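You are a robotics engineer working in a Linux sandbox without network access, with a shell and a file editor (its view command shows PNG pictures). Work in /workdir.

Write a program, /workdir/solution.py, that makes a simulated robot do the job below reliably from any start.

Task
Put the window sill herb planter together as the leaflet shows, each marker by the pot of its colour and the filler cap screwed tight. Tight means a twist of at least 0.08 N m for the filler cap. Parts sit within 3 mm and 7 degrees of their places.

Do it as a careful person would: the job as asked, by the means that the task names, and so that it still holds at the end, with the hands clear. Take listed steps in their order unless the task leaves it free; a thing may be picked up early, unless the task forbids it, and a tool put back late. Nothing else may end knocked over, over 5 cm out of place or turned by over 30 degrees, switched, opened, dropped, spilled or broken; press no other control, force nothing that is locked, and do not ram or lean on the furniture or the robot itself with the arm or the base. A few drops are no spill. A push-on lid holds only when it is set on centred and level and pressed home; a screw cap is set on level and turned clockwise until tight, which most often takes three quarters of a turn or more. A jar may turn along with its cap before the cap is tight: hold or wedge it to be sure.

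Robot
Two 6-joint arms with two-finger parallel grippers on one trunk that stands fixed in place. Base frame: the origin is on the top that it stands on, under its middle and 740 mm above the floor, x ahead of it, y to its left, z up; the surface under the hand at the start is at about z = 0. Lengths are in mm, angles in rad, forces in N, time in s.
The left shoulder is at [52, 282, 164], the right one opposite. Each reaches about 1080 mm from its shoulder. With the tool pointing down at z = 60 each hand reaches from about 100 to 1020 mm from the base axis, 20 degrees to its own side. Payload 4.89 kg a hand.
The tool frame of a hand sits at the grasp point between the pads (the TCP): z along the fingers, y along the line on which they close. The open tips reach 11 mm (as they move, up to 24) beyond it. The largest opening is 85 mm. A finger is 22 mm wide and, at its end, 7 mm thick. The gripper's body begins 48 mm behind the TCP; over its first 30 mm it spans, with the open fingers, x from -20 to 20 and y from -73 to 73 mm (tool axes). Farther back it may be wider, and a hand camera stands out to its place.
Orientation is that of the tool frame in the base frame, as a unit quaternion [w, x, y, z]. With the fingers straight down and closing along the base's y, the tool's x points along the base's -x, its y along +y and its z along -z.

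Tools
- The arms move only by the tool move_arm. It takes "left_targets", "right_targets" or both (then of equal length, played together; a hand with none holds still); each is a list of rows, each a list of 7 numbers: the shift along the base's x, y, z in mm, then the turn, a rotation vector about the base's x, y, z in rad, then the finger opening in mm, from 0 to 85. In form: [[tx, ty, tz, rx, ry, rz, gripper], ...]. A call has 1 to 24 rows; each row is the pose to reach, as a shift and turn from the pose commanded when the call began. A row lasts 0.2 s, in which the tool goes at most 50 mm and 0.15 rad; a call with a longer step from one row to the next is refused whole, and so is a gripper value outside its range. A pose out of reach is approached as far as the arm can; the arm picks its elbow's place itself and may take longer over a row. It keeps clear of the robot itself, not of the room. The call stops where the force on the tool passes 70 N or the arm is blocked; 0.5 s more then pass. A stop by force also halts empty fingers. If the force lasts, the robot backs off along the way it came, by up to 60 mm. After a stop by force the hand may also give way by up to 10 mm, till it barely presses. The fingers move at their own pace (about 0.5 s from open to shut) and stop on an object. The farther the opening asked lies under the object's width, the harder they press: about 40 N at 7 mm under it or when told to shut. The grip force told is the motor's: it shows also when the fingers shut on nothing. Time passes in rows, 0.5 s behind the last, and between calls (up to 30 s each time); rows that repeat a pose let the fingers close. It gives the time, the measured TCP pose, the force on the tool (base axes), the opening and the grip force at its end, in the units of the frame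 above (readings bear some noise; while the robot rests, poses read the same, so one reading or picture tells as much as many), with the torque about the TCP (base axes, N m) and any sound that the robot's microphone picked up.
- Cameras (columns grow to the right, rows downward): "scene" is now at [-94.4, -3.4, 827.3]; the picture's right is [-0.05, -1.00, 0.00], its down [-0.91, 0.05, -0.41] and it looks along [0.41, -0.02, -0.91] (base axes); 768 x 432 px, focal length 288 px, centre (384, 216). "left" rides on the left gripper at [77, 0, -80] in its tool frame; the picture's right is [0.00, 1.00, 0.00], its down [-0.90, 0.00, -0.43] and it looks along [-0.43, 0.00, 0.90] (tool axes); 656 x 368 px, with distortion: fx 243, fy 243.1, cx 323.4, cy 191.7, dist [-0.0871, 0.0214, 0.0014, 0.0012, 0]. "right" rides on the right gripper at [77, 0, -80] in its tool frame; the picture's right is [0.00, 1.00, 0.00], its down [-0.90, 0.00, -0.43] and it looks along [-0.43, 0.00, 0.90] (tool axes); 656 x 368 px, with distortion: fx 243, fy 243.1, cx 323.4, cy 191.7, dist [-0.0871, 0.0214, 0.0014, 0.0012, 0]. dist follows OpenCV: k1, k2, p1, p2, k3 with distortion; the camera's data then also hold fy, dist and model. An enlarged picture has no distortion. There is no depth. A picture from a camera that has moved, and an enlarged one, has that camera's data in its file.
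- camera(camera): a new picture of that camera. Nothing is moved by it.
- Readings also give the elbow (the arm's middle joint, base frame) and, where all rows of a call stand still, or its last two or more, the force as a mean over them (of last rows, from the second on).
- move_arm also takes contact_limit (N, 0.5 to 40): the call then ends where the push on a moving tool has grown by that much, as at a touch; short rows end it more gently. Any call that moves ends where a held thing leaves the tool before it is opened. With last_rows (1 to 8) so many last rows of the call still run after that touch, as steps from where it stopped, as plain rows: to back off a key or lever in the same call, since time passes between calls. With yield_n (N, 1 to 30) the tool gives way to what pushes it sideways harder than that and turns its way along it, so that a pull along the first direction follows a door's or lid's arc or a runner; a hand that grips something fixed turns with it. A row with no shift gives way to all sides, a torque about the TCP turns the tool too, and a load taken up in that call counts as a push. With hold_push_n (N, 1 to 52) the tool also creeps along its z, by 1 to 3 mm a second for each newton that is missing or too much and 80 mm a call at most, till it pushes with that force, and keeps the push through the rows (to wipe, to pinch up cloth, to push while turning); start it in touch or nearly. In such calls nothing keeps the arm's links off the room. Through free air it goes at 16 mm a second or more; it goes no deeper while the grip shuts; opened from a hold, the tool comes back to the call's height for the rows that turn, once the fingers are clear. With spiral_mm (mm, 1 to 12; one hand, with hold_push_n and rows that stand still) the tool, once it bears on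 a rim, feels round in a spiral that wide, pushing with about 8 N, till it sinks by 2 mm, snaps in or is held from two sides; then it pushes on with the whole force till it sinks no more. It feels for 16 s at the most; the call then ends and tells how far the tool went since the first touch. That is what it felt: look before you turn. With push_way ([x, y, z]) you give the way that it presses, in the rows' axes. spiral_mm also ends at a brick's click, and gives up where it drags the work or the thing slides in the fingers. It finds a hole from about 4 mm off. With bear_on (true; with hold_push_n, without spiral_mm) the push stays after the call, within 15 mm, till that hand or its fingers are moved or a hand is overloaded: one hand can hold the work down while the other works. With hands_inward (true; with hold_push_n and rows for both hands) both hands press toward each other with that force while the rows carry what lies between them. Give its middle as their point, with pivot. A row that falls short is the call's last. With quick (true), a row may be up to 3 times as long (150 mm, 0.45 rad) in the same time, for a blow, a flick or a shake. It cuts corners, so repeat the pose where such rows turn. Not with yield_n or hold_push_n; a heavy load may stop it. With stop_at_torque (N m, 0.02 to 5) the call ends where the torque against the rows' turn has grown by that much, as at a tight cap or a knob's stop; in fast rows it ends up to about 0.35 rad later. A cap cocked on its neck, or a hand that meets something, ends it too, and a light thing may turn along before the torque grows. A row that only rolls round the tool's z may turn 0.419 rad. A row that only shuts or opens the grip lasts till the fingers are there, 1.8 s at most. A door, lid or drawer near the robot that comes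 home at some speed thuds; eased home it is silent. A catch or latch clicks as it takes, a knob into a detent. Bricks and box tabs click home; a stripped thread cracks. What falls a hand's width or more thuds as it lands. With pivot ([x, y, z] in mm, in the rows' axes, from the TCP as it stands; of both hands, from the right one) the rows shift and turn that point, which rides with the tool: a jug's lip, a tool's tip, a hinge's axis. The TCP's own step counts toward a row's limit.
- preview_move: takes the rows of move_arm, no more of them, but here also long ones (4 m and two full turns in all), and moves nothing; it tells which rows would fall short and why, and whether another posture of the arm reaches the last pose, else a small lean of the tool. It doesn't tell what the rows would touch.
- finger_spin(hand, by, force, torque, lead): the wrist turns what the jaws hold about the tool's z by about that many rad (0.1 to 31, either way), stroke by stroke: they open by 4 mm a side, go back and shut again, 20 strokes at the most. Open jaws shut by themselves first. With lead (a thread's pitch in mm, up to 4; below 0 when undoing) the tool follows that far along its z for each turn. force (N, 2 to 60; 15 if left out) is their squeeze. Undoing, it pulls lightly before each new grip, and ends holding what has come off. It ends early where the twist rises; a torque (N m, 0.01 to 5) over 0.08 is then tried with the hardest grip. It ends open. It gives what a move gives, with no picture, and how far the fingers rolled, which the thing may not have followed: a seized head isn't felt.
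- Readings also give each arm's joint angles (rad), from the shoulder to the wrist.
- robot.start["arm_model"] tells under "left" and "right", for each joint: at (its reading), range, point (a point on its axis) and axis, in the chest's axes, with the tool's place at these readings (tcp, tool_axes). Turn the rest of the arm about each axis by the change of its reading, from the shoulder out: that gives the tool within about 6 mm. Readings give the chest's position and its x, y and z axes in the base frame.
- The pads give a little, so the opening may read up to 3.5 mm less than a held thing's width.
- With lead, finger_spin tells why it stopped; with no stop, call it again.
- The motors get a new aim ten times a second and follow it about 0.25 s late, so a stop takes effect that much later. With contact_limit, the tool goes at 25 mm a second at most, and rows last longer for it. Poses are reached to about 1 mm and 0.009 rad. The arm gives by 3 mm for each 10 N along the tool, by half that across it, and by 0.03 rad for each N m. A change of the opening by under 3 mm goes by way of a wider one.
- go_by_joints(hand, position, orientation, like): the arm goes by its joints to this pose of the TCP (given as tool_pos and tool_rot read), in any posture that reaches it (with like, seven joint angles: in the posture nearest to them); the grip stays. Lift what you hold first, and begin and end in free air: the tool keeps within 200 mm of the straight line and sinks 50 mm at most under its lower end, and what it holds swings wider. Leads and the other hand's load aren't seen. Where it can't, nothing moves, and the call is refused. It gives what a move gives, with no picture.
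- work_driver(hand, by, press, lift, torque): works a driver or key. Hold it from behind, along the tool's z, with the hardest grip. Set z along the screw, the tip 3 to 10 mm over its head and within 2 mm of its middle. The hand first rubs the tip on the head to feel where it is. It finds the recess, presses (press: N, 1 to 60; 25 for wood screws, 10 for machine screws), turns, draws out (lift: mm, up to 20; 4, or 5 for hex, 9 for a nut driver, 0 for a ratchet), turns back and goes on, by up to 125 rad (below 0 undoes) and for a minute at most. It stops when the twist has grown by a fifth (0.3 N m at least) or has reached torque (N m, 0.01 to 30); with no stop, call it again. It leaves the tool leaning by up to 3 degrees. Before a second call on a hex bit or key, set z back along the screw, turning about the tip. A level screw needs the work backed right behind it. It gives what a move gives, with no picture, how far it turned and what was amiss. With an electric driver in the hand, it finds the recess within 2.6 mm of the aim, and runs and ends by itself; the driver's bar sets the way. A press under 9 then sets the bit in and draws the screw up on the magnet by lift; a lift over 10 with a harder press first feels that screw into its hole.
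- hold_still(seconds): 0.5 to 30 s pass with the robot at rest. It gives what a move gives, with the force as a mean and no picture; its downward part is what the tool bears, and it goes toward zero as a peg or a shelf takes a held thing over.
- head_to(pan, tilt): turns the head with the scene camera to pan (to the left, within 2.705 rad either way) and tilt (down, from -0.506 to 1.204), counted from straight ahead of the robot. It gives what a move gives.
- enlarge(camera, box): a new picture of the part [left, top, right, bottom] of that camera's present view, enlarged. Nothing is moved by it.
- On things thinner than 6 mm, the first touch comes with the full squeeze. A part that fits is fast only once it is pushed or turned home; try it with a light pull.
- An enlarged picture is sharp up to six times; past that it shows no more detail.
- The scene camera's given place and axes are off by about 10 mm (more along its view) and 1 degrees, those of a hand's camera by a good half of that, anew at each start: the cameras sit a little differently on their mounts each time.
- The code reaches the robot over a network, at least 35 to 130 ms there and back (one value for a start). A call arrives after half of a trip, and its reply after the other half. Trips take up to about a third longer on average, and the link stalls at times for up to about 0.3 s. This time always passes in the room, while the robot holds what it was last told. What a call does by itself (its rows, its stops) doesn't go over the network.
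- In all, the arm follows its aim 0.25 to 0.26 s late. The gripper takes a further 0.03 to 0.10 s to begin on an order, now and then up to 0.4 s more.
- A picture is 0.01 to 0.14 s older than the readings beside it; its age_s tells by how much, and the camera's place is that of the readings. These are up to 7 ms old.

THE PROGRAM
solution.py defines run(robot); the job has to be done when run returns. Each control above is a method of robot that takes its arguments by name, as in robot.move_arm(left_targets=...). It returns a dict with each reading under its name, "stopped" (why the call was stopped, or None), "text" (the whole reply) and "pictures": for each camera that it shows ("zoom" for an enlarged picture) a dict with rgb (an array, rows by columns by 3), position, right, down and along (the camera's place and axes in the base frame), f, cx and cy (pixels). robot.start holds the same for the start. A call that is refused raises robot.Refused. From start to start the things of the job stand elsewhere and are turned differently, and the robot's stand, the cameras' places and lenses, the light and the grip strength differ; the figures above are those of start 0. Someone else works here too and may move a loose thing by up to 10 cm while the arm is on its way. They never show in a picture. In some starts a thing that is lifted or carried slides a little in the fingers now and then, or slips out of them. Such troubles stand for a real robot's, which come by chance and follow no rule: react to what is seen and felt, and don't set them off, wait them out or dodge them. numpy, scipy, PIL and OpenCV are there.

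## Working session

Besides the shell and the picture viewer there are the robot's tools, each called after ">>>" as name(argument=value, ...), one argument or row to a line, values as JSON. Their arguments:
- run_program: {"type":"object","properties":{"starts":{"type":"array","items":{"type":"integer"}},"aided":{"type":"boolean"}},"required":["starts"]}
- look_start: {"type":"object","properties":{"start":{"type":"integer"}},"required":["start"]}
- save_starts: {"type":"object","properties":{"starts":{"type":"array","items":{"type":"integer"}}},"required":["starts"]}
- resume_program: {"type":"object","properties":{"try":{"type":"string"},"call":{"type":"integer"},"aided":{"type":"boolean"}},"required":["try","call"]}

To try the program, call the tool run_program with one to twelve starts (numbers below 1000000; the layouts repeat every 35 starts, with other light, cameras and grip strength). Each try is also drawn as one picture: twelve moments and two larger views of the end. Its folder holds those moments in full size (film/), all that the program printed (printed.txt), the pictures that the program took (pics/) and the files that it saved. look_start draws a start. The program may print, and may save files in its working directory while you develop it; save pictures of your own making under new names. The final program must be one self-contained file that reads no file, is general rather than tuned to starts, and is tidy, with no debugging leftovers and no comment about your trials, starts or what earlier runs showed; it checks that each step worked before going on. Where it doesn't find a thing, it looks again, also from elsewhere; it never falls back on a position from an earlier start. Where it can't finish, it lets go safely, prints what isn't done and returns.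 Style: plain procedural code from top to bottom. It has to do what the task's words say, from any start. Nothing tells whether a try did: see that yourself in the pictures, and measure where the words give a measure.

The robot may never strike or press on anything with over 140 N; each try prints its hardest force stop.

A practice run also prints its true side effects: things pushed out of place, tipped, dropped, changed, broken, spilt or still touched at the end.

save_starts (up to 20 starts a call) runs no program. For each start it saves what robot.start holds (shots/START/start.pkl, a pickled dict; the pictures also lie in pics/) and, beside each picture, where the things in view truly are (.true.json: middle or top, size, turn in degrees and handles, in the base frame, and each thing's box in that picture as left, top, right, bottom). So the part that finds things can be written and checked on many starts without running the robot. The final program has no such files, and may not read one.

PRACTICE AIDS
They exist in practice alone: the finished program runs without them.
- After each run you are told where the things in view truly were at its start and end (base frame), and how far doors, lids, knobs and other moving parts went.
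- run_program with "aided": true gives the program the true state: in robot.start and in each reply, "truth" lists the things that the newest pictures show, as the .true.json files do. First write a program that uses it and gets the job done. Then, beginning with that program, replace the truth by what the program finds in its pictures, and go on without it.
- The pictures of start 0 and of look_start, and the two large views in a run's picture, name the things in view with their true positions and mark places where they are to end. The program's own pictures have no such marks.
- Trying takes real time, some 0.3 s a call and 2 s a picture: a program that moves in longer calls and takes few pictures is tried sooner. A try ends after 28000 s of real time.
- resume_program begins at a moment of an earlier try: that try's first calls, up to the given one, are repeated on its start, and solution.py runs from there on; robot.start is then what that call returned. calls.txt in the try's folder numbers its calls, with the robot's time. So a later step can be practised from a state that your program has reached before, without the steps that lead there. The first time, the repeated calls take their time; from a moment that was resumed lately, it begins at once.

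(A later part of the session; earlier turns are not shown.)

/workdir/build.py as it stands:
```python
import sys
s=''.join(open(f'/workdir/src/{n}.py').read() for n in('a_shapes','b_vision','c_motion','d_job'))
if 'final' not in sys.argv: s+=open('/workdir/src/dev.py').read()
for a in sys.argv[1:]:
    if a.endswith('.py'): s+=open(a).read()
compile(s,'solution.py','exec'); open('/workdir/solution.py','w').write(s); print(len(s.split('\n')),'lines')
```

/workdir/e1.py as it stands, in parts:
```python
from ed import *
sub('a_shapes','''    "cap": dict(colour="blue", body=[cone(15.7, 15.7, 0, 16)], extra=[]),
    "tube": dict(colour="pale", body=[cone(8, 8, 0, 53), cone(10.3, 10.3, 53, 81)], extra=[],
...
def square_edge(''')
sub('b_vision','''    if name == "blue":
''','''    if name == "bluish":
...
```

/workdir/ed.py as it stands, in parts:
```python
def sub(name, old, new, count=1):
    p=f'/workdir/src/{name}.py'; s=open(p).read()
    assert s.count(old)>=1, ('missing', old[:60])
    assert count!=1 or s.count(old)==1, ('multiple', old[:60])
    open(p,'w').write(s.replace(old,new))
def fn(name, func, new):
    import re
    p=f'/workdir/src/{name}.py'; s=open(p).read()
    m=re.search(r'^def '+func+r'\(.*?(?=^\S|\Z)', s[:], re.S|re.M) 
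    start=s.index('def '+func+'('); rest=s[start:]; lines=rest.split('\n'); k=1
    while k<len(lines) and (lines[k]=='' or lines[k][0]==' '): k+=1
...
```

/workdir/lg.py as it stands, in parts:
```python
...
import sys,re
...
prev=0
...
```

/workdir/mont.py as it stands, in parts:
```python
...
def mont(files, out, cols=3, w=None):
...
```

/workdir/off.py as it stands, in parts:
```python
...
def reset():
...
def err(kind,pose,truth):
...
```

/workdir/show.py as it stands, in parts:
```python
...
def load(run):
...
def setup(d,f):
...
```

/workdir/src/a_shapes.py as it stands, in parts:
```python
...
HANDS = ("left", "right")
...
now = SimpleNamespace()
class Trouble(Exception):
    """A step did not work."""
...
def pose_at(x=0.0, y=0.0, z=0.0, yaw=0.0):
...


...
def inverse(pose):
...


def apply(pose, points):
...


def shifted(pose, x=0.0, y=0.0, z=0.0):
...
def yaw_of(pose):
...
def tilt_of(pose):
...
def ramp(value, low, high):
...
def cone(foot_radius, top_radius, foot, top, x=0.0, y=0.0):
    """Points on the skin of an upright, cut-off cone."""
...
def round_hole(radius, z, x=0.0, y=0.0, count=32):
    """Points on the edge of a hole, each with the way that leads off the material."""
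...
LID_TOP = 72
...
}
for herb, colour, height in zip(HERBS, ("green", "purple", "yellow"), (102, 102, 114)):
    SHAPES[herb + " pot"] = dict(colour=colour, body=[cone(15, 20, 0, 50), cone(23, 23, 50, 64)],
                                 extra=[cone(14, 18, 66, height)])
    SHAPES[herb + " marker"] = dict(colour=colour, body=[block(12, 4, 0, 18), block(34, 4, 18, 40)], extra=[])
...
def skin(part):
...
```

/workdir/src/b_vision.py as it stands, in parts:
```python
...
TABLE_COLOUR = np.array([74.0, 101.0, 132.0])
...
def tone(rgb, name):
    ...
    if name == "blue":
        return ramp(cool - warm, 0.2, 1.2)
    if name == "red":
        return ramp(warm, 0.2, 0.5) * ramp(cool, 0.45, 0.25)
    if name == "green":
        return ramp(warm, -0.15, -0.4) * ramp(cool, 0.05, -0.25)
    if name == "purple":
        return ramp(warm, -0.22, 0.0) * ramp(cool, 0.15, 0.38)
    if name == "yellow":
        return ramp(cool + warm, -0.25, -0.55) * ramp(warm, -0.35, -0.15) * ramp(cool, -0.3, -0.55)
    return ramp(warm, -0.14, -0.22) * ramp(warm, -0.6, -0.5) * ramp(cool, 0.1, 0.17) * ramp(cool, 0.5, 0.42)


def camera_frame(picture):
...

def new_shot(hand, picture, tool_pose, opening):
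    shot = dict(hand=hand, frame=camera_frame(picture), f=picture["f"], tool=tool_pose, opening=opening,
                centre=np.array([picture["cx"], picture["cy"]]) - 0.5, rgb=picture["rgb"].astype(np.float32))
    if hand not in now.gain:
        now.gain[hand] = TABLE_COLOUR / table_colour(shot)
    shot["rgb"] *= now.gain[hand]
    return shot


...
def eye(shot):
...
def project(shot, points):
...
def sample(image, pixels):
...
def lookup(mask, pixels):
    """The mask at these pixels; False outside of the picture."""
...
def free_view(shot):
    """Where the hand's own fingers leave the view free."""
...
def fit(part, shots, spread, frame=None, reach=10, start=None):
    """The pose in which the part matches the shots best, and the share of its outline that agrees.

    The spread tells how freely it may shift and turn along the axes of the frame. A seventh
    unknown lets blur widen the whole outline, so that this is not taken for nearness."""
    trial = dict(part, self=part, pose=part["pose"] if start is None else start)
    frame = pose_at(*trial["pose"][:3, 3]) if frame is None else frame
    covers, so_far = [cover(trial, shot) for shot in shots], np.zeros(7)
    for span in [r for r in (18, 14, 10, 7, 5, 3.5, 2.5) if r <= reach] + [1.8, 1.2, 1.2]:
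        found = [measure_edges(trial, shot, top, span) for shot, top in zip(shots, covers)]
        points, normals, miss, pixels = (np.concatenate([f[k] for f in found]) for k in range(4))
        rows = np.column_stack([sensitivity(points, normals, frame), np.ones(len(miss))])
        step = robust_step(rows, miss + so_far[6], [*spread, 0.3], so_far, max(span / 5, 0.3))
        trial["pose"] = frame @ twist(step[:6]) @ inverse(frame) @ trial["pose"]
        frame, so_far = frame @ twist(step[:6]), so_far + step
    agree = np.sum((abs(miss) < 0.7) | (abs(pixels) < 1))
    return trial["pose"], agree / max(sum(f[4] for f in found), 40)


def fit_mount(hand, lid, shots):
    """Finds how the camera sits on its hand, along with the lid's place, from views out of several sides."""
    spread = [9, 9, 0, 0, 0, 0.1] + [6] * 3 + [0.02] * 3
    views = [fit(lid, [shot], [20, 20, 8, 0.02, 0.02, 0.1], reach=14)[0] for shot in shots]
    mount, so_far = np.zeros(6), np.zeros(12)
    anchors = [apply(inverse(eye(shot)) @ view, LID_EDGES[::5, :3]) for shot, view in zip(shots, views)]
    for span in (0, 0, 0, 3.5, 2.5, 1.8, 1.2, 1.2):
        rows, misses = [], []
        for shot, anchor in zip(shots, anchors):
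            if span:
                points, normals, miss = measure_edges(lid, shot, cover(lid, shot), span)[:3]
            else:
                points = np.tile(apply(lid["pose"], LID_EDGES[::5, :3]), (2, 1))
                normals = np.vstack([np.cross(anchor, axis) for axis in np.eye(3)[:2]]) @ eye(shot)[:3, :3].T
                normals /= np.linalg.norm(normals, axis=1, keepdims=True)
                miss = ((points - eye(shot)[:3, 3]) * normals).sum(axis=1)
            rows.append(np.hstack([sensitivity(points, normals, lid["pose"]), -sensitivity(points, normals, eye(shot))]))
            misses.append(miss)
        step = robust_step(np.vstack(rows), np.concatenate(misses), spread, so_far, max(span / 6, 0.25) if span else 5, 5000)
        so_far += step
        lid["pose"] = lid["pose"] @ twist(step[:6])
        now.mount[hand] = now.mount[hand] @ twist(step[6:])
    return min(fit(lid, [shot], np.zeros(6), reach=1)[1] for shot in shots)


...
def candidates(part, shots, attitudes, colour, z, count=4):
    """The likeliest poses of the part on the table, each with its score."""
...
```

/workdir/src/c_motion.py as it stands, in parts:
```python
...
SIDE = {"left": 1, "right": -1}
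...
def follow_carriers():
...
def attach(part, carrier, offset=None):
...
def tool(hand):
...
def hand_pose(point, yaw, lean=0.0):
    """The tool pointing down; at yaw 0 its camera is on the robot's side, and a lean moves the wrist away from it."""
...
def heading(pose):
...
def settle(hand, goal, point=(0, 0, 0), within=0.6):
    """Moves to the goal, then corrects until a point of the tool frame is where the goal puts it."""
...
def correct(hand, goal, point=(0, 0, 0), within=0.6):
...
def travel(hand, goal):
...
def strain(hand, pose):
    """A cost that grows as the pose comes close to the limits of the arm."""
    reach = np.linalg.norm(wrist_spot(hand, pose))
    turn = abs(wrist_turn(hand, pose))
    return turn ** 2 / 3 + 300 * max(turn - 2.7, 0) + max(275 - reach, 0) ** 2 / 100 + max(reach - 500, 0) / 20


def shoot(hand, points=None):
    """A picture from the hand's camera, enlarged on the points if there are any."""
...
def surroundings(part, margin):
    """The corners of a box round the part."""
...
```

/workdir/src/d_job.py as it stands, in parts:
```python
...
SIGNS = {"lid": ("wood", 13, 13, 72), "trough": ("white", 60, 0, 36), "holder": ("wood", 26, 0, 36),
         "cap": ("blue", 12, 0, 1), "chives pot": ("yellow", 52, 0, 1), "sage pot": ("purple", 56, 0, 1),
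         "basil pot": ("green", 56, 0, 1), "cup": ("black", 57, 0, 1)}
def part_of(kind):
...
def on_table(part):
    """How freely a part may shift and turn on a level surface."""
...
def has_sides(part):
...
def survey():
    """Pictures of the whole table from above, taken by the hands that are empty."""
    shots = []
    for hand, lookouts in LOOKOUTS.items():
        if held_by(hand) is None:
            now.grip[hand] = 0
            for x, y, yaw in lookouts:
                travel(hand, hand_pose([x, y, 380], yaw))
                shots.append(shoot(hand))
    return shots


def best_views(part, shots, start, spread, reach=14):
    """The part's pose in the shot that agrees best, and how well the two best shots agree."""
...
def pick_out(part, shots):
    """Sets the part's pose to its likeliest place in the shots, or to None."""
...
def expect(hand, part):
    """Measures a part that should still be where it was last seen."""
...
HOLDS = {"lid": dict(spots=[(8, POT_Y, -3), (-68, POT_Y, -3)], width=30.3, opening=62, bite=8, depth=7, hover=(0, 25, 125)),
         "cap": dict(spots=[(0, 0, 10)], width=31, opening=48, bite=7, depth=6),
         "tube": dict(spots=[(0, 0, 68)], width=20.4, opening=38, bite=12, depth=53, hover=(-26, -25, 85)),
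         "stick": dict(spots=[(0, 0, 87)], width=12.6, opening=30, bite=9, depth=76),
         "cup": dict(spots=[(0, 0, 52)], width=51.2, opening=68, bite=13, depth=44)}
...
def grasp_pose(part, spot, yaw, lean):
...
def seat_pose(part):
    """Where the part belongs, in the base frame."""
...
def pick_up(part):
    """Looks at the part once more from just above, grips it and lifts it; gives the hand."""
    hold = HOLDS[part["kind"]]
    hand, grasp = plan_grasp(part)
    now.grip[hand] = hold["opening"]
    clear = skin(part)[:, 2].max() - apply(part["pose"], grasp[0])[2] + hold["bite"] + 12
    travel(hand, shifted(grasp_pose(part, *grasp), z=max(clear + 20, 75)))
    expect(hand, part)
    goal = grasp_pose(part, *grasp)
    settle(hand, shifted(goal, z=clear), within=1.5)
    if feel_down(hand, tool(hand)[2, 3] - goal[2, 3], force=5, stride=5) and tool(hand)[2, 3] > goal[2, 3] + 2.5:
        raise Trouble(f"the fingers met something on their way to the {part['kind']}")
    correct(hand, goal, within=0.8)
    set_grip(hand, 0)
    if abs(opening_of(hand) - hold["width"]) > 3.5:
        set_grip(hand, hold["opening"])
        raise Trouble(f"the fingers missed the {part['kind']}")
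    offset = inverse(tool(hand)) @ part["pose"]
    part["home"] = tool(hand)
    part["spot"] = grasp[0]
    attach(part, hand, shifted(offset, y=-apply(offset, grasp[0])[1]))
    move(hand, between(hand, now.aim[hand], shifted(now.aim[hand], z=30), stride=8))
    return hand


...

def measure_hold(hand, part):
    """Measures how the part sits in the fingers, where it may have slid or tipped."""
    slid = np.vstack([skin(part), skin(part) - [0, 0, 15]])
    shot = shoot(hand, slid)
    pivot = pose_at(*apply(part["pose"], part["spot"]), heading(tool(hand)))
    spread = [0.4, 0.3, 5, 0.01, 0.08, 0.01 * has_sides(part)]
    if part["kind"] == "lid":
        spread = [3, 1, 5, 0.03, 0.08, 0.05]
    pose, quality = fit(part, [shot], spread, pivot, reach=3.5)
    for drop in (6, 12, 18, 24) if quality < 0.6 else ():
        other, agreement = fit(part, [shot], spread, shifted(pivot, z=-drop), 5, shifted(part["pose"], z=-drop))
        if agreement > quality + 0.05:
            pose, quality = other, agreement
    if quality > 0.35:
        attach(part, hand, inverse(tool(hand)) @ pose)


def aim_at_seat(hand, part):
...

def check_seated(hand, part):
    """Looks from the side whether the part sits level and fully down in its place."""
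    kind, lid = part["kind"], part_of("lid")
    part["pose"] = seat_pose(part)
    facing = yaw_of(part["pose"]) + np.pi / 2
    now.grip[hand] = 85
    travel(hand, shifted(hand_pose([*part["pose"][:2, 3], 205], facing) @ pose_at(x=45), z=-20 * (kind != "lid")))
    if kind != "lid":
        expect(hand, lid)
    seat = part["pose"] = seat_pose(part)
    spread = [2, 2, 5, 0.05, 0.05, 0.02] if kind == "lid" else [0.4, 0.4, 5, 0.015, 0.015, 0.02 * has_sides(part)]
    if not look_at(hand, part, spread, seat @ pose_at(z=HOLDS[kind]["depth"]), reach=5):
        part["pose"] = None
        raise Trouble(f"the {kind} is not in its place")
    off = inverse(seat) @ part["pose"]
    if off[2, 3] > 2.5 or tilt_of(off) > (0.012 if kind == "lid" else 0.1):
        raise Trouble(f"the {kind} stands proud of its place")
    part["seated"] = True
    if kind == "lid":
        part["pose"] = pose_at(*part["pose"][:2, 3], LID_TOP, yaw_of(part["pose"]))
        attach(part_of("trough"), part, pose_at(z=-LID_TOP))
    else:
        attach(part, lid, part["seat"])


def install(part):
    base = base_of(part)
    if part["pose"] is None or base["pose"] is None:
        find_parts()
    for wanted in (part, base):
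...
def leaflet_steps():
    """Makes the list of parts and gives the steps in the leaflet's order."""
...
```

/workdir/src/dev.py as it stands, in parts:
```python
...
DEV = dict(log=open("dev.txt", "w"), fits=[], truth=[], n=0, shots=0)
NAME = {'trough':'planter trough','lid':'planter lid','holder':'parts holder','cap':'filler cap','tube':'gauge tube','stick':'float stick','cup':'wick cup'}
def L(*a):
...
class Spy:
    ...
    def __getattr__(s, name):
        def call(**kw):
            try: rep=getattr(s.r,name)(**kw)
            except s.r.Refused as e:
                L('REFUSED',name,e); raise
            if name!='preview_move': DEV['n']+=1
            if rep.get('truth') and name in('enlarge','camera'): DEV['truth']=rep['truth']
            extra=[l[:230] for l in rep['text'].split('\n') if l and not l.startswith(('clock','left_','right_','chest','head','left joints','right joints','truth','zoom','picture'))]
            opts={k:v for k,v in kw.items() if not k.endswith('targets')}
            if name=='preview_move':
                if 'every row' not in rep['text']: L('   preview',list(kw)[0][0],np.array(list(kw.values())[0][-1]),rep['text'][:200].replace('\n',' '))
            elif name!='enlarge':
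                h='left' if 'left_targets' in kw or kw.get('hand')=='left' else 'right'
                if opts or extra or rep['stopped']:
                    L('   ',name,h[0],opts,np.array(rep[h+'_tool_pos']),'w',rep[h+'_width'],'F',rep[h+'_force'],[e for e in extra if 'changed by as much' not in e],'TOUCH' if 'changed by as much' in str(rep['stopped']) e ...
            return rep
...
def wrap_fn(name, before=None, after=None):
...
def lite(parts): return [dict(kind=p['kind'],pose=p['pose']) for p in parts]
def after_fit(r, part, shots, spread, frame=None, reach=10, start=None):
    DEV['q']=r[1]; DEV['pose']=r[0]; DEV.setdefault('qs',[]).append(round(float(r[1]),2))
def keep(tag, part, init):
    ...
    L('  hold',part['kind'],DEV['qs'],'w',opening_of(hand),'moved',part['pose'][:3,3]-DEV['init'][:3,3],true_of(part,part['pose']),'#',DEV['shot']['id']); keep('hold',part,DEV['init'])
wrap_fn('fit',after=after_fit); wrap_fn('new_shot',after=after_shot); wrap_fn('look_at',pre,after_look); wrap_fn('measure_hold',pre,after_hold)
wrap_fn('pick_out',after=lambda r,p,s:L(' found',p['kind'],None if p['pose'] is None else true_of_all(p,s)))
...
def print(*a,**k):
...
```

```bash
cd /workdir && cat > e3.py <<'EOF'
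from ed import *
sub('a_shapes','''extra=[cone(14, 18, 66, height)])''','''extra=[cone(14, 18, 66, height)], edges=(round_hole(20.2, 63.5, count=48), "lit"))''')
sub('b_vision','''    if name == "yellow":
        return ramp(cool + warm, -0.25, -0.55) * ramp(warm, -0.35, -0.15) * ramp(cool, -0.3, -0.55)
''','''    if name == "yellow":
        return ramp(cool + warm, -0.25, -0.55) * ramp(warm, -0.35, -0.15) * ramp(cool, -0.3, -0.55)
    if name == "yellowish":
        return ramp(cool, 0.0, -0.9) * ramp(warm, -0.35, -0.15)
''')
sub('a_shapes','("green", "purple", "yellow")','("green", "purple", "yellowish")')
sub('b_vision','''def fit_mount(''','''def best_fit(part, shot, spread, frame=None, reach=10):
    """The best of several fits that seek ever farther from the expected pose."""
    best = fit(part, [shot], spread, frame, 1)
    for span in (3.5, 7, 14):
        if span <= reach and best[1] < 0.9:
            pose = fit(part, [shot], spread, frame, span)[0]
            pose, quality = fit(part, [shot], spread, frame and pose @ inverse(part["pose"]) @ frame, 2.5, pose)
            best = (pose, quality) if quality > best[1] + 0.03 else best
    return best


def fit_mount(''')
sub('b_vision','frame and pose @ inverse(part["pose"]) @ frame, 2.5, pose)','None if frame is None else pose @ inverse(part["pose"]) @ frame, 2.5, pose)')
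EOF
python3 e3.py; cat > t17.py <<'EOF'
from show import *
import collections
DEPTH={'cap':6,'tube':53,'stick':76,'cup':44,'pot':50,'marker':18,'lid':7}
res=collections.defaultdict(list)
for run in sys.argv[1:]:
  d=load(run)
  for f in d['fits']:
    part,s=setup(d,f); k=part['kind']; part['pose']=f['init']; short=k.split()[-1]
    if k in('trough',) or (k=='lid' and f['tag']=='look'): continue
    ts=[t for t in f['truth'] if t['name']==NAME.get(k,k)]
    if not ts: continue
    t=min(ts,key=lambda t:np.linalg.norm(np.array(t['centre'][:2])-part['pose'][:2,3]))
    sides=k=='lid' or short=='marker'; t0=time.time()
    if f['tag']=='hold':
        tag='hold'; h=np.arctan2(-s['tool'][0,1],s['tool'][1,1])
        piv=pose_at(*apply(part['pose'],f['spot']),h); sp=[3, 1, 5, 0.03, 0.08, 0.05] if k=='lid' else [0.4, 0.3, 5, 0.01, 0.08,.01*sides]
        pose,q=best_fit(part,s,sp,piv,7)
    elif part['pose'][2,3]<12: tag='table'; pose,q=best_fit(part,s,[8,8,0,0,0,.1*sides],None,14)
    else: tag='seat'; pose,q=best_fit(part,s,[.4,.4,5,.015,.015,.02*sides],part['pose']@pose_at(z=DEPTH[short]),7)
    part['pose']=pose; pts=skin(part); c=(pts.min(0)+pts.max(0))/2
    e=np.r_[c[:2]-t['centre'][:2],pts[:,2].min()-t['foot_top_z'][0]]
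    res[(k,tag)].append((q,*e,np.degrees(tilt_of(pose))-t['tilt'],time.time()-t0))
    if q<.6 or abs(e).max()>2: print(run,f['shot'],k,tag,round(q,2),e)
for k,v in sorted(res.items()):
    v=np.array(v); print(k,len(v),'qmin',v[:,0].min().round(2),'mean',v[:,1:5].mean(0),'max',abs(v[:,1:5]).max(0),'t',v[:,5].mean().round(2))
EOF
python3 t17.py 016_start2 016_start3 016_start4
```

```text
016_start2 49 cup seat 0.94 [ 2.16 -0.13 -2.17]
016_start3 42 stick seat 0.98 [ 1.95  0.49 -2.99]
016_start3 60 cup seat 0.24 [  0.95  -1.89 -12.4 ]
016_start3 68 cup hold 0.58 [ 0.28 -0.62 78.45]
016_start3 70 cup hold 0.51 [ -7.35   0.87 -12.08]
016_start3 72 cup hold 0.38 [-6.09  0.99 64.85]
016_start3 74 cup hold 0.43 [-6.26  0.67 64.54]
016_start3 76 cup hold 0.36 [ -7.02   1.65 -12.32]
016_start3 78 cup hold 0.55 [ -7.4    1.92 -12.6 ]
016_start3 80 cup hold 0.49 [-6.7   1.05 65.51]
016_start3 82 cup hold 0.38 [-6.92  1.32 71.26]
016_start3 84 cup hold 0.5 [ -7.37   1.81 -11.58]
016_start4 16 cap table 0.53 [ 1.05  0.28 -0.  ]
016_start4 34 stick seat 0.98 [ 2.26  0.29 -2.56]
('basil marker', 'hold') 2 qmin 0.96 mean [-0.12 -0.07 -0.02  0.19] max [0.68 0.08 0.09 0.79] t 0.01
('basil marker', 'seat') 2 qmin 0.93 mean [-0.27  0.27  0.4   0.52] max [1.02 0.3  0.44 0.56] t 0.01
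('basil marker', 'table') 2 qmin 0.93 mean [ 0.11 -0.1   0.    0.  ] max [0.33 0.22 0.   0.  ] t 0.01
('basil pot', 'hold') 2 qmin 0.74 mean [ 0.45 -0.85 -0.47  0.79] max [1.12 1.33 0.53 0.86] t 0.08
('basil pot', 'seat') 2 qmin 0.81 mean [ 0.42 -0.62 -0.42  0.34] max [0.96 0.87 0.69 0.43] t 0.08
('basil pot', 'table') 2 qmin 0.76 mean [ 0.39 -0.61 -0.    0.  ] max [0.58 1.28 0.   0.  ] t 0.11
('cap', 'hold') 3 qmin 0.63 mean [ 0.53 -0.14 -0.94  1.36] max [0.9  0.16 1.68 1.9 ] t 0.05
('cap', 'seat') 6 qmin 0.79 mean [0.19 0.02 0.   0.24] max [1.08 0.53 0.26 0.47] t 0.02
('cap', 'table') 3 qmin 0.53 mean [ 0.35  0.46 -0.    0.  ] max [1.05 0.71 0.   0.  ] t 0.08
('chives marker', 'hold') 2 qmin 0.94 mean [ 0.68 -0.13  0.18  0.37] max [1.07 0.55 0.91 0.42] t 0.01
('chives marker', 'seat') 2 qmin 0.87 mean [-0.36 -0.17  0.14  0.42] max [0.71 0.63 0.33 0.43] t 0.04
('chives marker', 'table') 2 qmin 0.95 mean [ 0.07  0.05 -0.    0.  ] max [0.08 0.16 0.   0.  ] t 0.01
('chives pot', 'hold') 2 qmin 0.83 mean [-0.13 -0.9  -0.1   0.53] max [0.57 1.26 0.13 0.8 ] t 0.08
('chives pot', 'seat') 2 qmin 0.85 mean [ 0.42 -0.45 -0.91  0.23] max [0.54 1.07 0.98 0.25] t 0.08
('chives pot', 'table') 2 qmin 0.88 mean [ 0.06 -0.92 -0.    0.  ] max [0.44 1.46 0.   0.  ] t 0.12
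('cup', 'hold') 18 qmin 0.36 mean [-2.93  0.38 16.38 11.01] max [ 7.4   1.92 78.45 29.34] t 0.08
('cup', 'seat') 8 qmin 0.24 mean [ 1.17 -0.79 -2.85  0.63] max [ 2.16  1.89 12.4   1.32] t 0.05
('cup', 'table') 9 qmin 0.67 mean [ 0.07 -0.46 -0.    0.  ] max [1.11 1.48 0.   0.  ] t 0.12
('lid', 'hold') 3 qmin 0.75 mean [ 0.57 -0.14 -0.38  0.22] max [0.73 0.71 1.33 0.4 ] t 0.03
('sage marker', 'hold') 2 qmin 0.92 mean [0.26 0.54 0.07 0.4 ] max [0.45 0.57 0.38 0.47] t 0.01
('sage marker', 'seat') 2 qmin 0.93 mean [-0.04 -0.59  0.21  0.59] max [1.14 0.8  0.31 0.71] t 0.01
('sage marker', 'table') 2 qmin 0.93 mean [ 0.59 -0.31  0.    0.  ] max [0.84 0.46 0.   0.  ] t 0.01
('sage pot', 'hold') 2 qmin 0.88 mean [ 0.04 -0.48 -0.35  0.11] max [0.65 0.67 0.38 0.39] t 0.05
('sage pot', 'seat') 2 qmin 0.8 mean [ 0.09 -0.22 -0.86  0.41] max [0.83 0.41 1.02 0.5 ] t 0.08
('sage pot', 'table') 2 qmin 0.82 mean [ 0.2  -0.67 -0.    0.  ] max [0.79 1.08 0.   0.  ] t 0.11
('stick', 'hold') 3 qmin 0.84 mean [ 0.17 -0.28  0.25  0.22] max [0.22 0.73 1.12 0.83] t 0.05
('stick', 'seat') 3 qmin 0.87 mean [ 0.88  0.14 -1.84  0.51] max [2.26 0.49 2.99 0.57] t 0.03
('stick', 'table') 3 qmin 0.94 mean [-0.11  0.53 -0.    0.  ] max [0.81 0.83 0.   0.  ] t 0.01
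('tube', 'hold') 3 qmin 0.79 mean [0.35 0.17 0.05 0.84] max [0.63 0.37 0.73 1.07] t 0.04
('tube', 'seat') 3 qmin 0.61 mean [0.35 0.35 0.14 0.53] max [0.54 0.46 0.39 0.68] t 0.06
('tube', 'table') 3 qmin 0.73 mean [0.42 0.11 0.   0.  ] max [0.87 0.36 0.   0.  ] t 0.11
```

```bash
cd /workdir && python3 lg.py 016_start4 0 130 | grep -E "cap|tube|cup" | head -20; python3 show.py 016_start4 16 17 24 29 016_start2 16 17 29 35 49
```

```text
[46 92s] INSTALL cap 
[46 92s] plan cap [263.9 -200.1 -0.] right (0, 0, 10) yaw 15 lean 0 
[48 94s] look r cap OK [0.53, 0.54] moved [0.2 1.4 -0.] err [1.1 0.3] dz -0.0 tilt 0.0/0 true [263, -199, 8] # 16 
[54 103s] hold cap [0.65] w 30.8 moved [-0.1 0.2 -0.7] err [0.3 -0.1] dz -0.6 tilt 0.2/0 true [382, -120, 125] # 17 
[63 112s] look r cap OK [0.79] moved [0.1 0.1 -0.2] err [0.8 -0.3] dz -0.3 tilt 0.3/0 true [381, -121, 86] # 20 
[86 209s] look r cap OK [0.94] moved [-0. 0.1 0.1] err [0.8 0.5] dz 0.0 tilt 0.2/0 true [381, -122, 80] # 24 
[86 209s] INSTALL tube 
[86 209s] plan tube [454.6 -281.1 8.] right (0, 0, 68) yaw 30 lean 0 
[88 212s] look r tube OK [0.73, 0.73] moved [0.1 1.9 -0.] err [0.7 -0.2] dz -0.0 tilt 0.0/0 true [454, -279, 49] # 25 
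[94 222s] hold tube [0.8] w 20.8 moved [-0.7 -0.1 0.4] err [0.3 -0.1] dz 0.7 tilt 0.6/0 true [401, -96, 144] # 26 
[103 234s] look r tube OK [0.6] moved [0.5 0.3 0.4] err [0.2 0.4] dz 0.4 tilt 0.5/0 true [426, -123, 60] # 29 
[121 259s] INSTALL cup 
[122 264s] plan cup [449.4 268.3 0.] left (0, 0, 52) yaw 0 lean 0 
[124 267s] look l cup OK [0.89, 0.88] moved [-0.8 0.7 -0.] err [-0.4 -1.] dz -0.0 tilt 0.0/0 true [449, 270, 30] # 35 
```

View /workdir/v/m.png

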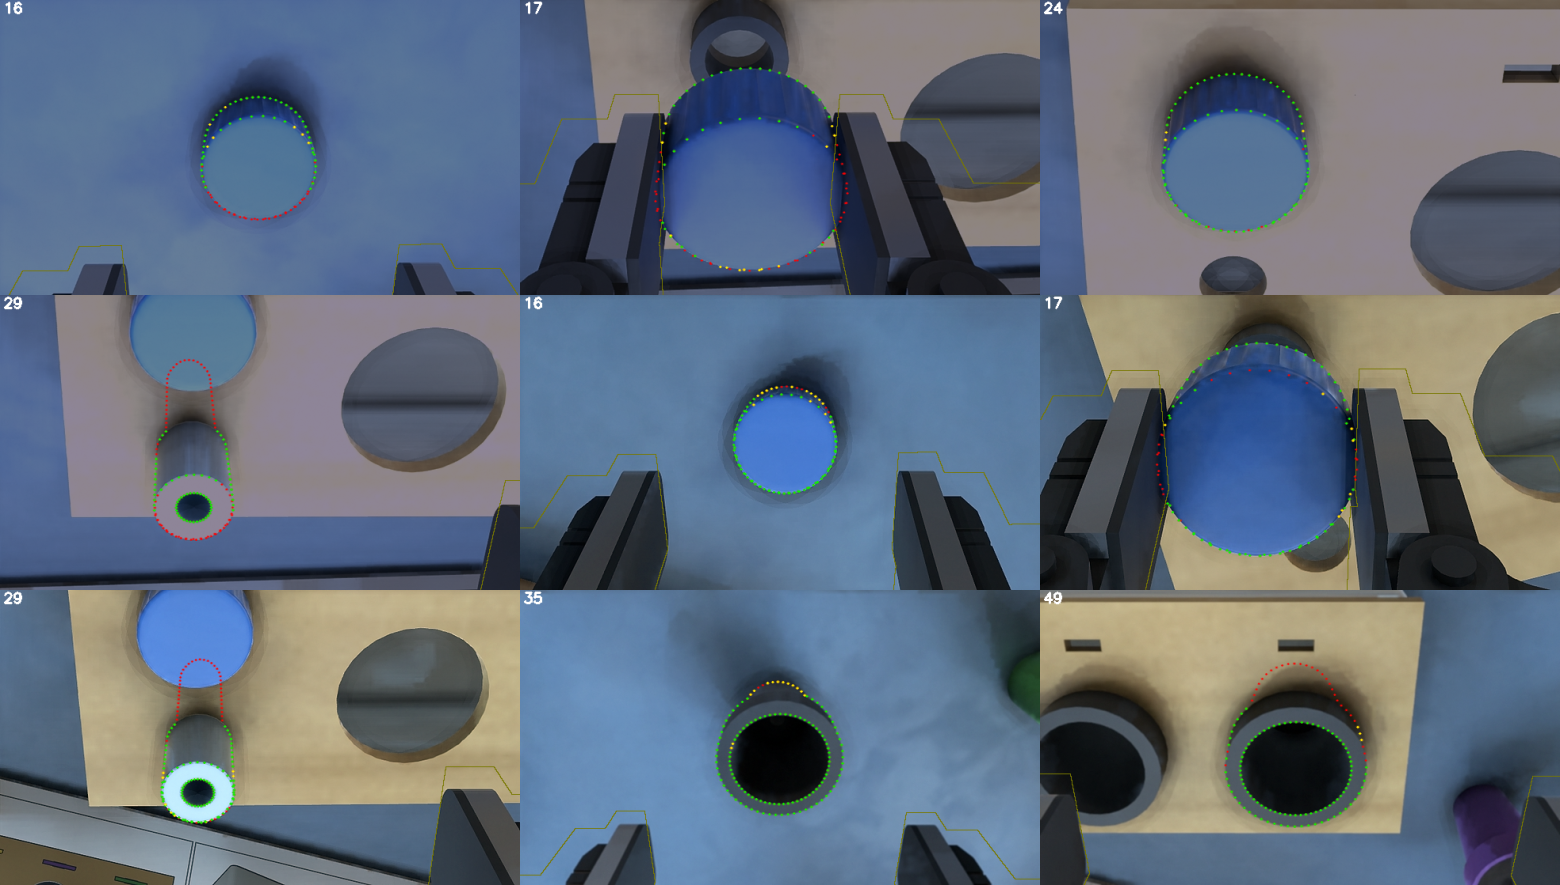

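```bash
cd /workdir && cat > t18.py <<'EOF'
from show import *
ims=[]
for n in range(20):
    st=pickle.load(open(f'shots/{n}/start.pkl','rb')); reset(); row=[]
    for h in HANDS:
        T=pose_at(*st[h+'_tool_pos']); T[:3,:3]=Rotation.from_quat(np.roll(st[h+'_tool_rot'],-1)).as_matrix()
        s=new_shot(h,st['pictures'][h],T,85); row.append((TABLE_COLOUR/now.gain[h]).round())
    print(n,*row)
d=load('016_start4'); print({h:TABLE_COLOUR/g for h,g in d['gain'].items()})
for i in (0,1,2,16,29,10):
    ims.append(cv2.imdecode(d['pics'][i]['png'],1)[...,::-1].copy())
mont(ims,'v/m.png',3,520)
EOF
python3 t18.py
```

```text
0 [ 65.  93. 122.] [55. 76. 99.]
1 [ 74. 115. 161.] [ 72. 105. 140.]
2 [ 56.  80. 106.] [ 58.  89. 122.]
3 [ 78. 103. 137.] [ 56.  78. 105.]
4 [ 83. 116. 156.] [101. 145. 193.]
5 [ 73. 102. 140.] [ 68.  95. 130.]
6 [ 63.  89. 122.] [ 61.  87. 120.]
7 [ 82. 111. 143.] [ 80. 107. 139.]
8 [ 58.  86. 119.] [ 54.  77. 102.]
9 [ 58.  83. 113.] [ 65.  86. 112.]
10 [ 80. 115. 157.] [ 73. 104. 141.]
11 [ 83. 120. 155.] [ 78. 113. 146.]
12 [ 65.  88. 112.] [ 61.  83. 105.]
13 [ 70. 100. 132.] [ 75. 101. 129.]
14 [ 75. 106. 149.] [ 72.  98. 135.]
15 [ 90. 126. 165.] [ 85. 111. 140.]Traceback (most recent call last):
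  File "/workdir/t18.py", line 7, in <module>
    s=new_shot(h,st['pictures'][h],T,85); row.append((TABLE_COLOUR/now.gain[h]).round())
  File "<string>", line 234, in new_shot
  File "<string>", line 243, in table_colour
  File "<string>", line 260, in sample
cv2.error: OpenCV(4.12.0) /io/opencv/modules/imgproc/src/imgwarp.cpp:1703: error: (-215:Assertion failed) !_map1.empty() in function 'remap'
```

View /workdir/v/m.png

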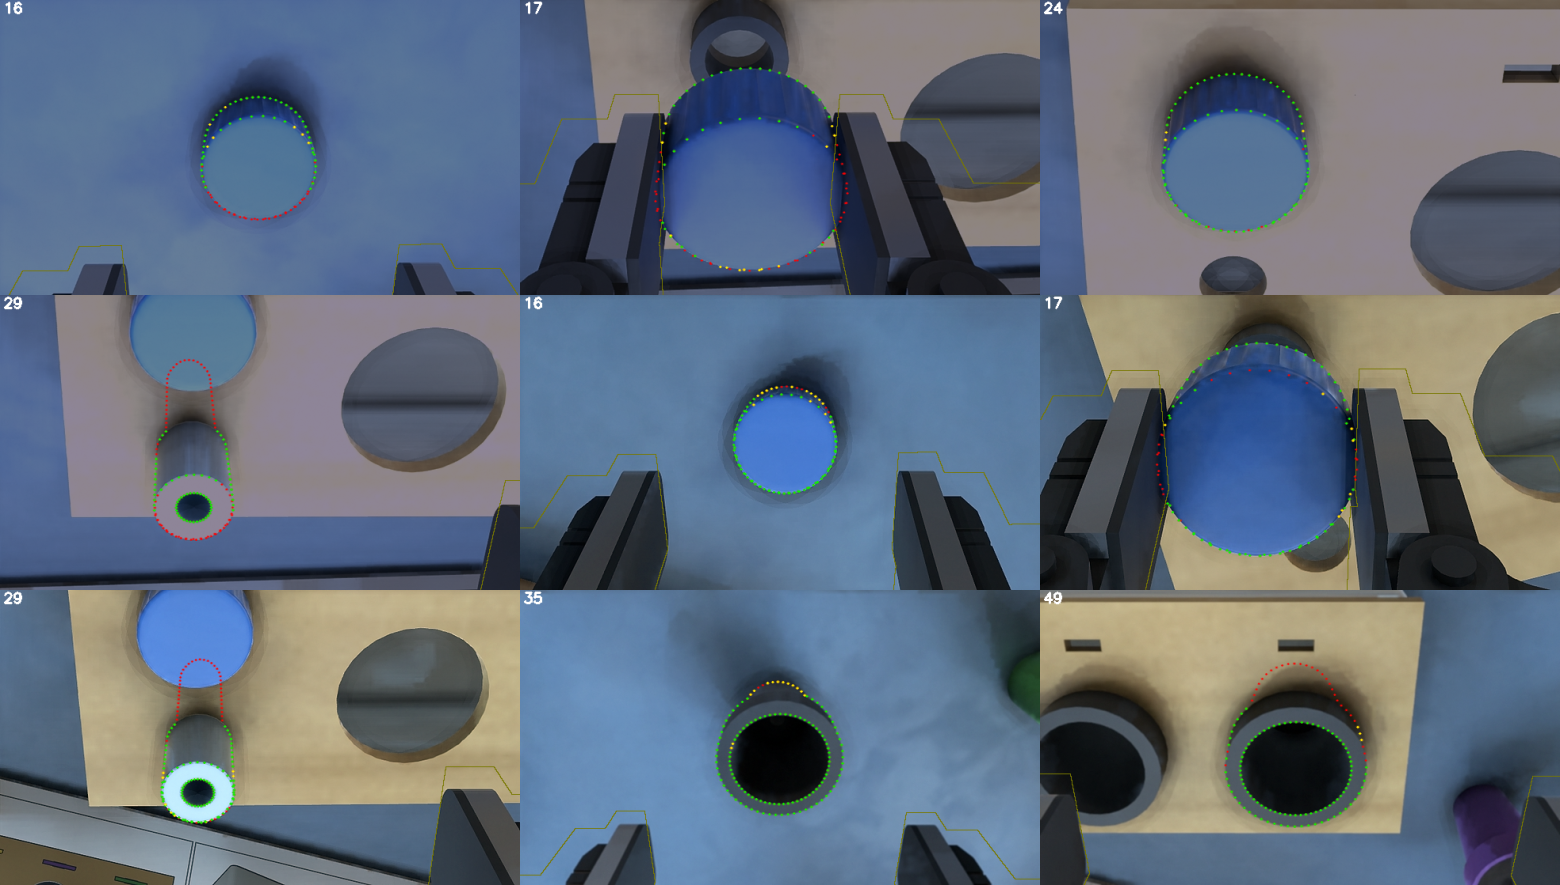

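```bash
cd /workdir && cat > t18.py <<'EOF'
from show import *
ims=[]
d=load('016_start4'); print({h:TABLE_COLOUR/g for h,g in d['gain'].items()})
for i in (0,1,2,16,29,10):
    ims.append(cv2.imdecode(d['pics'][i]['png'],1)[...,::-1].copy())
mont(ims,'v/m.png',3,520)
EOF
python3 t18.py
```

```text
{'right': array([152.14, 221.87, 254.46]), 'left': array([ 90.71, 131.57, 176.4 ])}
```

View /workdir/v/m.png

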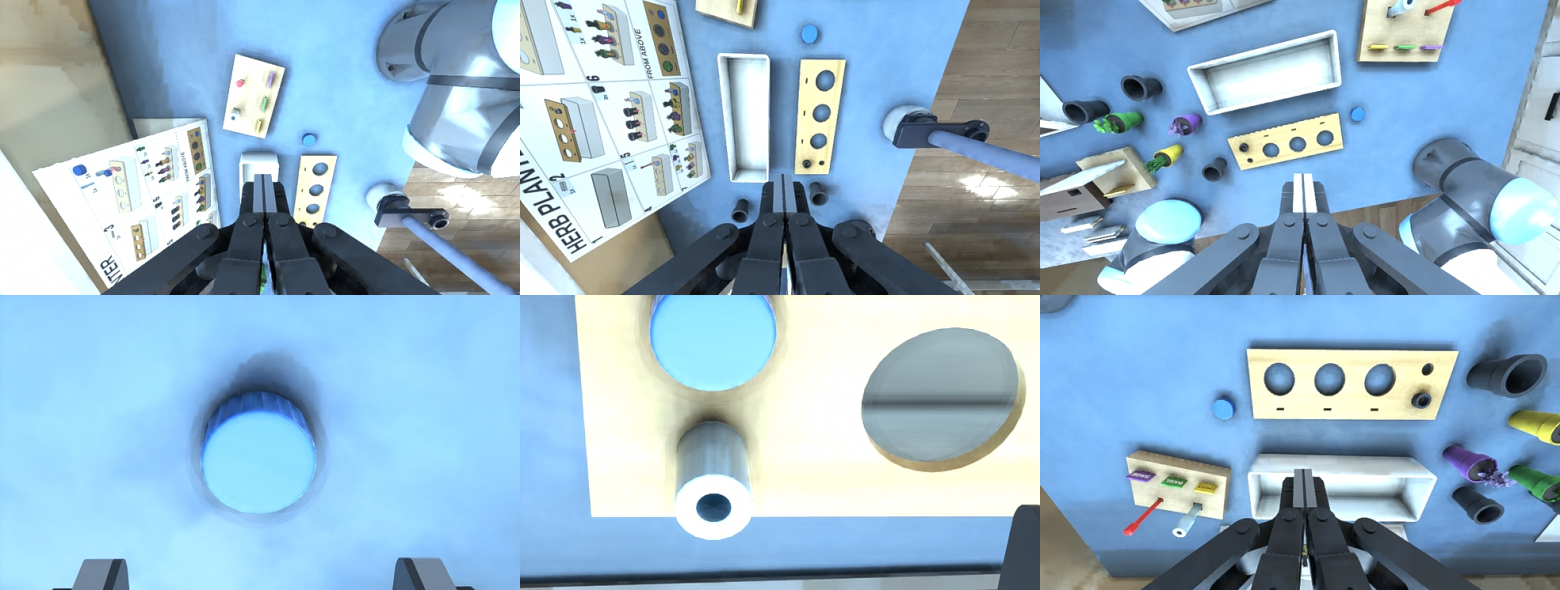

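```bash
cd /workdir && cat > e4.py <<'EOF'
from ed import *
fn('b_vision','new_shot','''
def new_shot(hand, picture, tool_pose, opening):
    return dict(hand=hand, frame=camera_frame(picture), f=picture["f"], tool=tool_pose, opening=opening,
                centre=np.array([picture["cx"], picture["cy"]]) - 0.5,
                rgb=(picture["rgb"] * now.gain.get(hand, 1)).astype(np.float32))
''')
fn('b_vision','table_colour','''
def balance(hand, shots):
    """Sets the camera's gain so that the table has its usual colour in these shots and in later ones."""
    spots = np.array([[x, y, 0] for x in range(0, 480, 6) for y in range(-400, 400, 6)])
    views = [(shot, project(shot, spots)) for shot in shots]
    colours = np.vstack([sample(shot["rgb"], pixels[lookup(free_view(shot), pixels)]) for shot, pixels in views])
    colours = colours[colours.max(axis=1) < 248] + 5
    bluish = np.log(colours[:, 2] / colours[:, 0])
    now.gain[hand] = TABLE_COLOUR / (np.median(colours[abs(bluish - np.percentile(bluish, 75)) < 0.12], axis=0) - 5)
    for shot in shots:
        shot["rgb"] *= now.gain[hand]
''')
sub('d_job','''                shots.append(shoot(hand))
    return shots''','''                shots.append(shoot(hand))
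            if hand not in now.gain:
                balance(hand, shots[-3:])
    return shots''')
fn('d_job','look_at','''
def look_at(hand, part, spread, frame=None, reach=14):
    """Measures the part closely; tells whether it was there."""
    pose, quality = best_fit(part, shoot(hand, surroundings(part, reach)), spread, frame, reach)
    if quality < 0.45:
        return False
    part["pose"] = pose
    if part["carrier"] is not None:
        part["offset"] = inverse(part["carrier"]["pose"]) @ pose
    follow_carriers()
    return True
''')
fn('d_job','measure_hold','''
def measure_hold(hand, part):
    """Measures how the part sits in the fingers, where it may have slid or tipped."""
    shot = shoot(hand, np.vstack([skin(part), skin(part) - [0, 0, 20]]))
    pivot = pose_at(*apply(part["pose"], part["spot"]), heading(tool(hand)))
    spread = [0.4, 0.3, 5, 0.01, 0.08, 0.01 * has_sides(part)]
    if part["kind"] == "lid":
        spread = [3, 1, 5, 0.03, 0.08, 0.05]
    pose, quality = best_fit(part, shot, spread, pivot, 7)
    for drop in (6, 12, 18, 24) if quality < 0.7 else ():
        slid = dict(part, self=part, pose=shifted(part["pose"], z=-drop))
        other, agreement = best_fit(slid, shot, spread, shifted(pivot, z=-drop), 7)
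        if agreement > quality + 0.05:
            pose, quality = other, agreement
    if quality > 0.35:
        attach(part, hand, inverse(tool(hand)) @ pose)
''')
sub('b_vision','trial = dict(part, self=part, pose=','trial = dict(part, self=part.get("self", part), pose=')
fn('d_job','check_seated','''
def check_seated(hand, part):
    """Looks from the side whether the part sits level and fully down in its place."""
    kind, lid = part["kind"], part_of("lid")
    if kind == "lid":
        part["pose"] = pose_at(*part["pose"][:2, 3], LID_TOP, yaw_of(part["pose"]))
    else:
        part["pose"] = seat_pose(part)
    facing = yaw_of(lid["pose"]) + np.pi / 2
    now.grip[hand] = 85
    travel(hand, hand_pose([*part["pose"][:2, 3], 205 if kind == "lid" else 185], facing) @ pose_at(x=45))
    if kind != "lid":
        expect(hand, lid)
        part["pose"] = seat_pose(part)
    seat = part["pose"]
    spread = [5, 5, 5, 0.05, 0.05, 0.05] if kind == "lid" else [0.4, 0.4, 5, 0.015, 0.015, 0.02 * has_sides(part)]
    if not look_at(hand, part, spread, seat @ pose_at(z=HOLDS[kind]["depth"]), reach=7):
        part["pose"] = None
        raise Trouble(f"the {kind} is not in its place")
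    off = inverse(seat) @ part["pose"]
    if off[2, 3] > (2.5 if kind in ("lid", "cap") else 4.5) or tilt_of(off) > (0.012 if kind == "lid" else 0.1):
        raise Trouble(f"the {kind} stands proud of its place")
    part["seated"] = True
    if kind == "lid":
        part["pose"] = pose_at(*part["pose"][:2, 3], LID_TOP, yaw_of(part["pose"]))
        attach(part_of("trough"), part, pose_at(z=-LID_TOP))
    else:
        attach(part, lid, part["seat"])
''')
sub('d_job','''    goal = grasp_pose(part, *grasp)
    settle(hand, shifted(goal, z=clear), within=1.5)
''','''    settle(hand, shifted(grasp_pose(part, *grasp), z=clear), within=1.5)
    expect(hand, part)
    goal = grasp_pose(part, *grasp)
    correct(hand, shifted(goal, z=clear), within=1.5)
''')
sub('c_motion','''    return turn ** 2 / 3 + 300 * max(turn - 2.7, 0) + max(275 - reach, 0) ** 2 / 100 + max(reach - 500, 0) / 20''',
'''    across = max(-SIDE[hand] * apply(pose, [0, 0, -242])[1] - 100, 0)
    return turn ** 2 / 3 + 300 * max(turn - 2.7, 0) + max(275 - reach, 0) ** 2 / 100 + max(reach - 500, 0) / 20 + across / 4''')
sub('dev',"""            if rep.get('truth') and name in('enlarge','camera'): DEV['truth']=rep['truth']
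""","""            if rep.get('truth') and name in('enlarge','camera'): DEV['truth']=rep['truth']
""")
sub('dev',"wrap_fn('fit',after=after_fit);","wrap_fn('best_fit',after=after_fit);")
sub('dev',"def after_fit(r, part, shots, spread, frame=None, reach=10, start=None):","def after_fit(r, *a, **k):")
sub('dev',"DEV['pose']=r[0];","DEV['pose']=r[0] if not DEV.get('qs') or r[1]>max(DEV['qs']) else DEV['pose'];")
sub('dev',"if name=='preview_move':\n                if 'every row' not in rep['text']: L(","if name=='preview_move':\n                if 'every row' not in rep['text']: L(")
EOF
python3 e4.py && python3 build.py && cat > t19.py <<'EOF'
from show import *
exec(open('/workdir/src/c_motion.py').read()+open('/workdir/src/d_job.py').read())
for run in sys.argv[1:]:
    d=load(run); now.gain={}; now.parts=[]; now.calibrated=set(); mount=now.mount; now.mount={h:np.eye(4) for h in HANDS}
    shots=[]
    for i in range(6):
        s=dict(d['pics'][i]); s['rgb']=cv2.imdecode(s['png'],1).astype(np.float32); shots.append(s)
    balance('right',shots[:3]); balance('left',shots[3:]); print(run,{h:(TABLE_COLOUR/g).round() for h,g in now.gain.items()},{h:(TABLE_COLOUR/g).round() for h,g in d['gain'].items()})
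    now.mount=mount; now.calibrated=set(HANDS); leaflet_steps(); truth=[x for s in shots for x in s['truth']]
    for p in now.parts:
        if p['carrier'] is None:
            c,z,o,turns=SIGNS[p['kind']]
            cs=candidates(p,shots,[pose_at(z=o,yaw=k*np.pi/36) for k in range(turns)],c,z,3)
            pick_out(p,shots); print('  ',p['kind'],None if p['pose'] is None else err(p['kind'],p['pose'],truth),[(round(float(a),2),round(best_views(p,shots,b,on_table(p))[1],2).item()) for a,b in cs])
EOF
python3 t19.py 016_start4
```

```text
1276 lines
016_start4 {'right': array([109., 155., 203.]), 'left': array([ 96., 137., 182.])} {'right': array([152., 222., 254.]), 'left': array([ 91., 132., 176.])}
   lid [ 0.3 -0.6  0.4] [(0.76, 1.0), (0.5, 0.55), (0.39, 0.63)]
   trough [   1.4   -1.  -179.8] [(0.77, 0.99), (0.62, 0.64), (0.6, 0.64)]
   holder [ 0.5 -1.2 -0.4] [(0.52, 0.98), (0.4, 0.23), (0.31, 0.55)]
   cap [ 0.9 -1.1  0. ] [(0.36, 0.98), (0.16, 0.07), (0.15, 0.16)]
   basil pot [ 0.4 -1.1  0. ] [(0.65, 0.81), (0.32, 0.47), (0.09, 0.17)]
   sage pot [ 0.6 -0.3  0. ] [(0.6, 0.75), (0.07, 0.23), (0.06, 0.18)]
   chives pot [ 0.2 -1.5  0. ] [(0.16, 0.8), (0.08, 0.15), (0.02, 0.23)]
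   cup [ 0.4 -1.8  0. ] [(0.74, 0.92), (0.7, 0.87), (0.6, 0.79)]
   cup [-0.3 -0.5  0. ] [(0.7, 0.87), (0.6, 0.79), (0.32, 0.15)]
   cup [ 0.7 -1.9  0. ] [(0.6, 0.79), (0.32, 0.15), (0.32, 0.16)]
```

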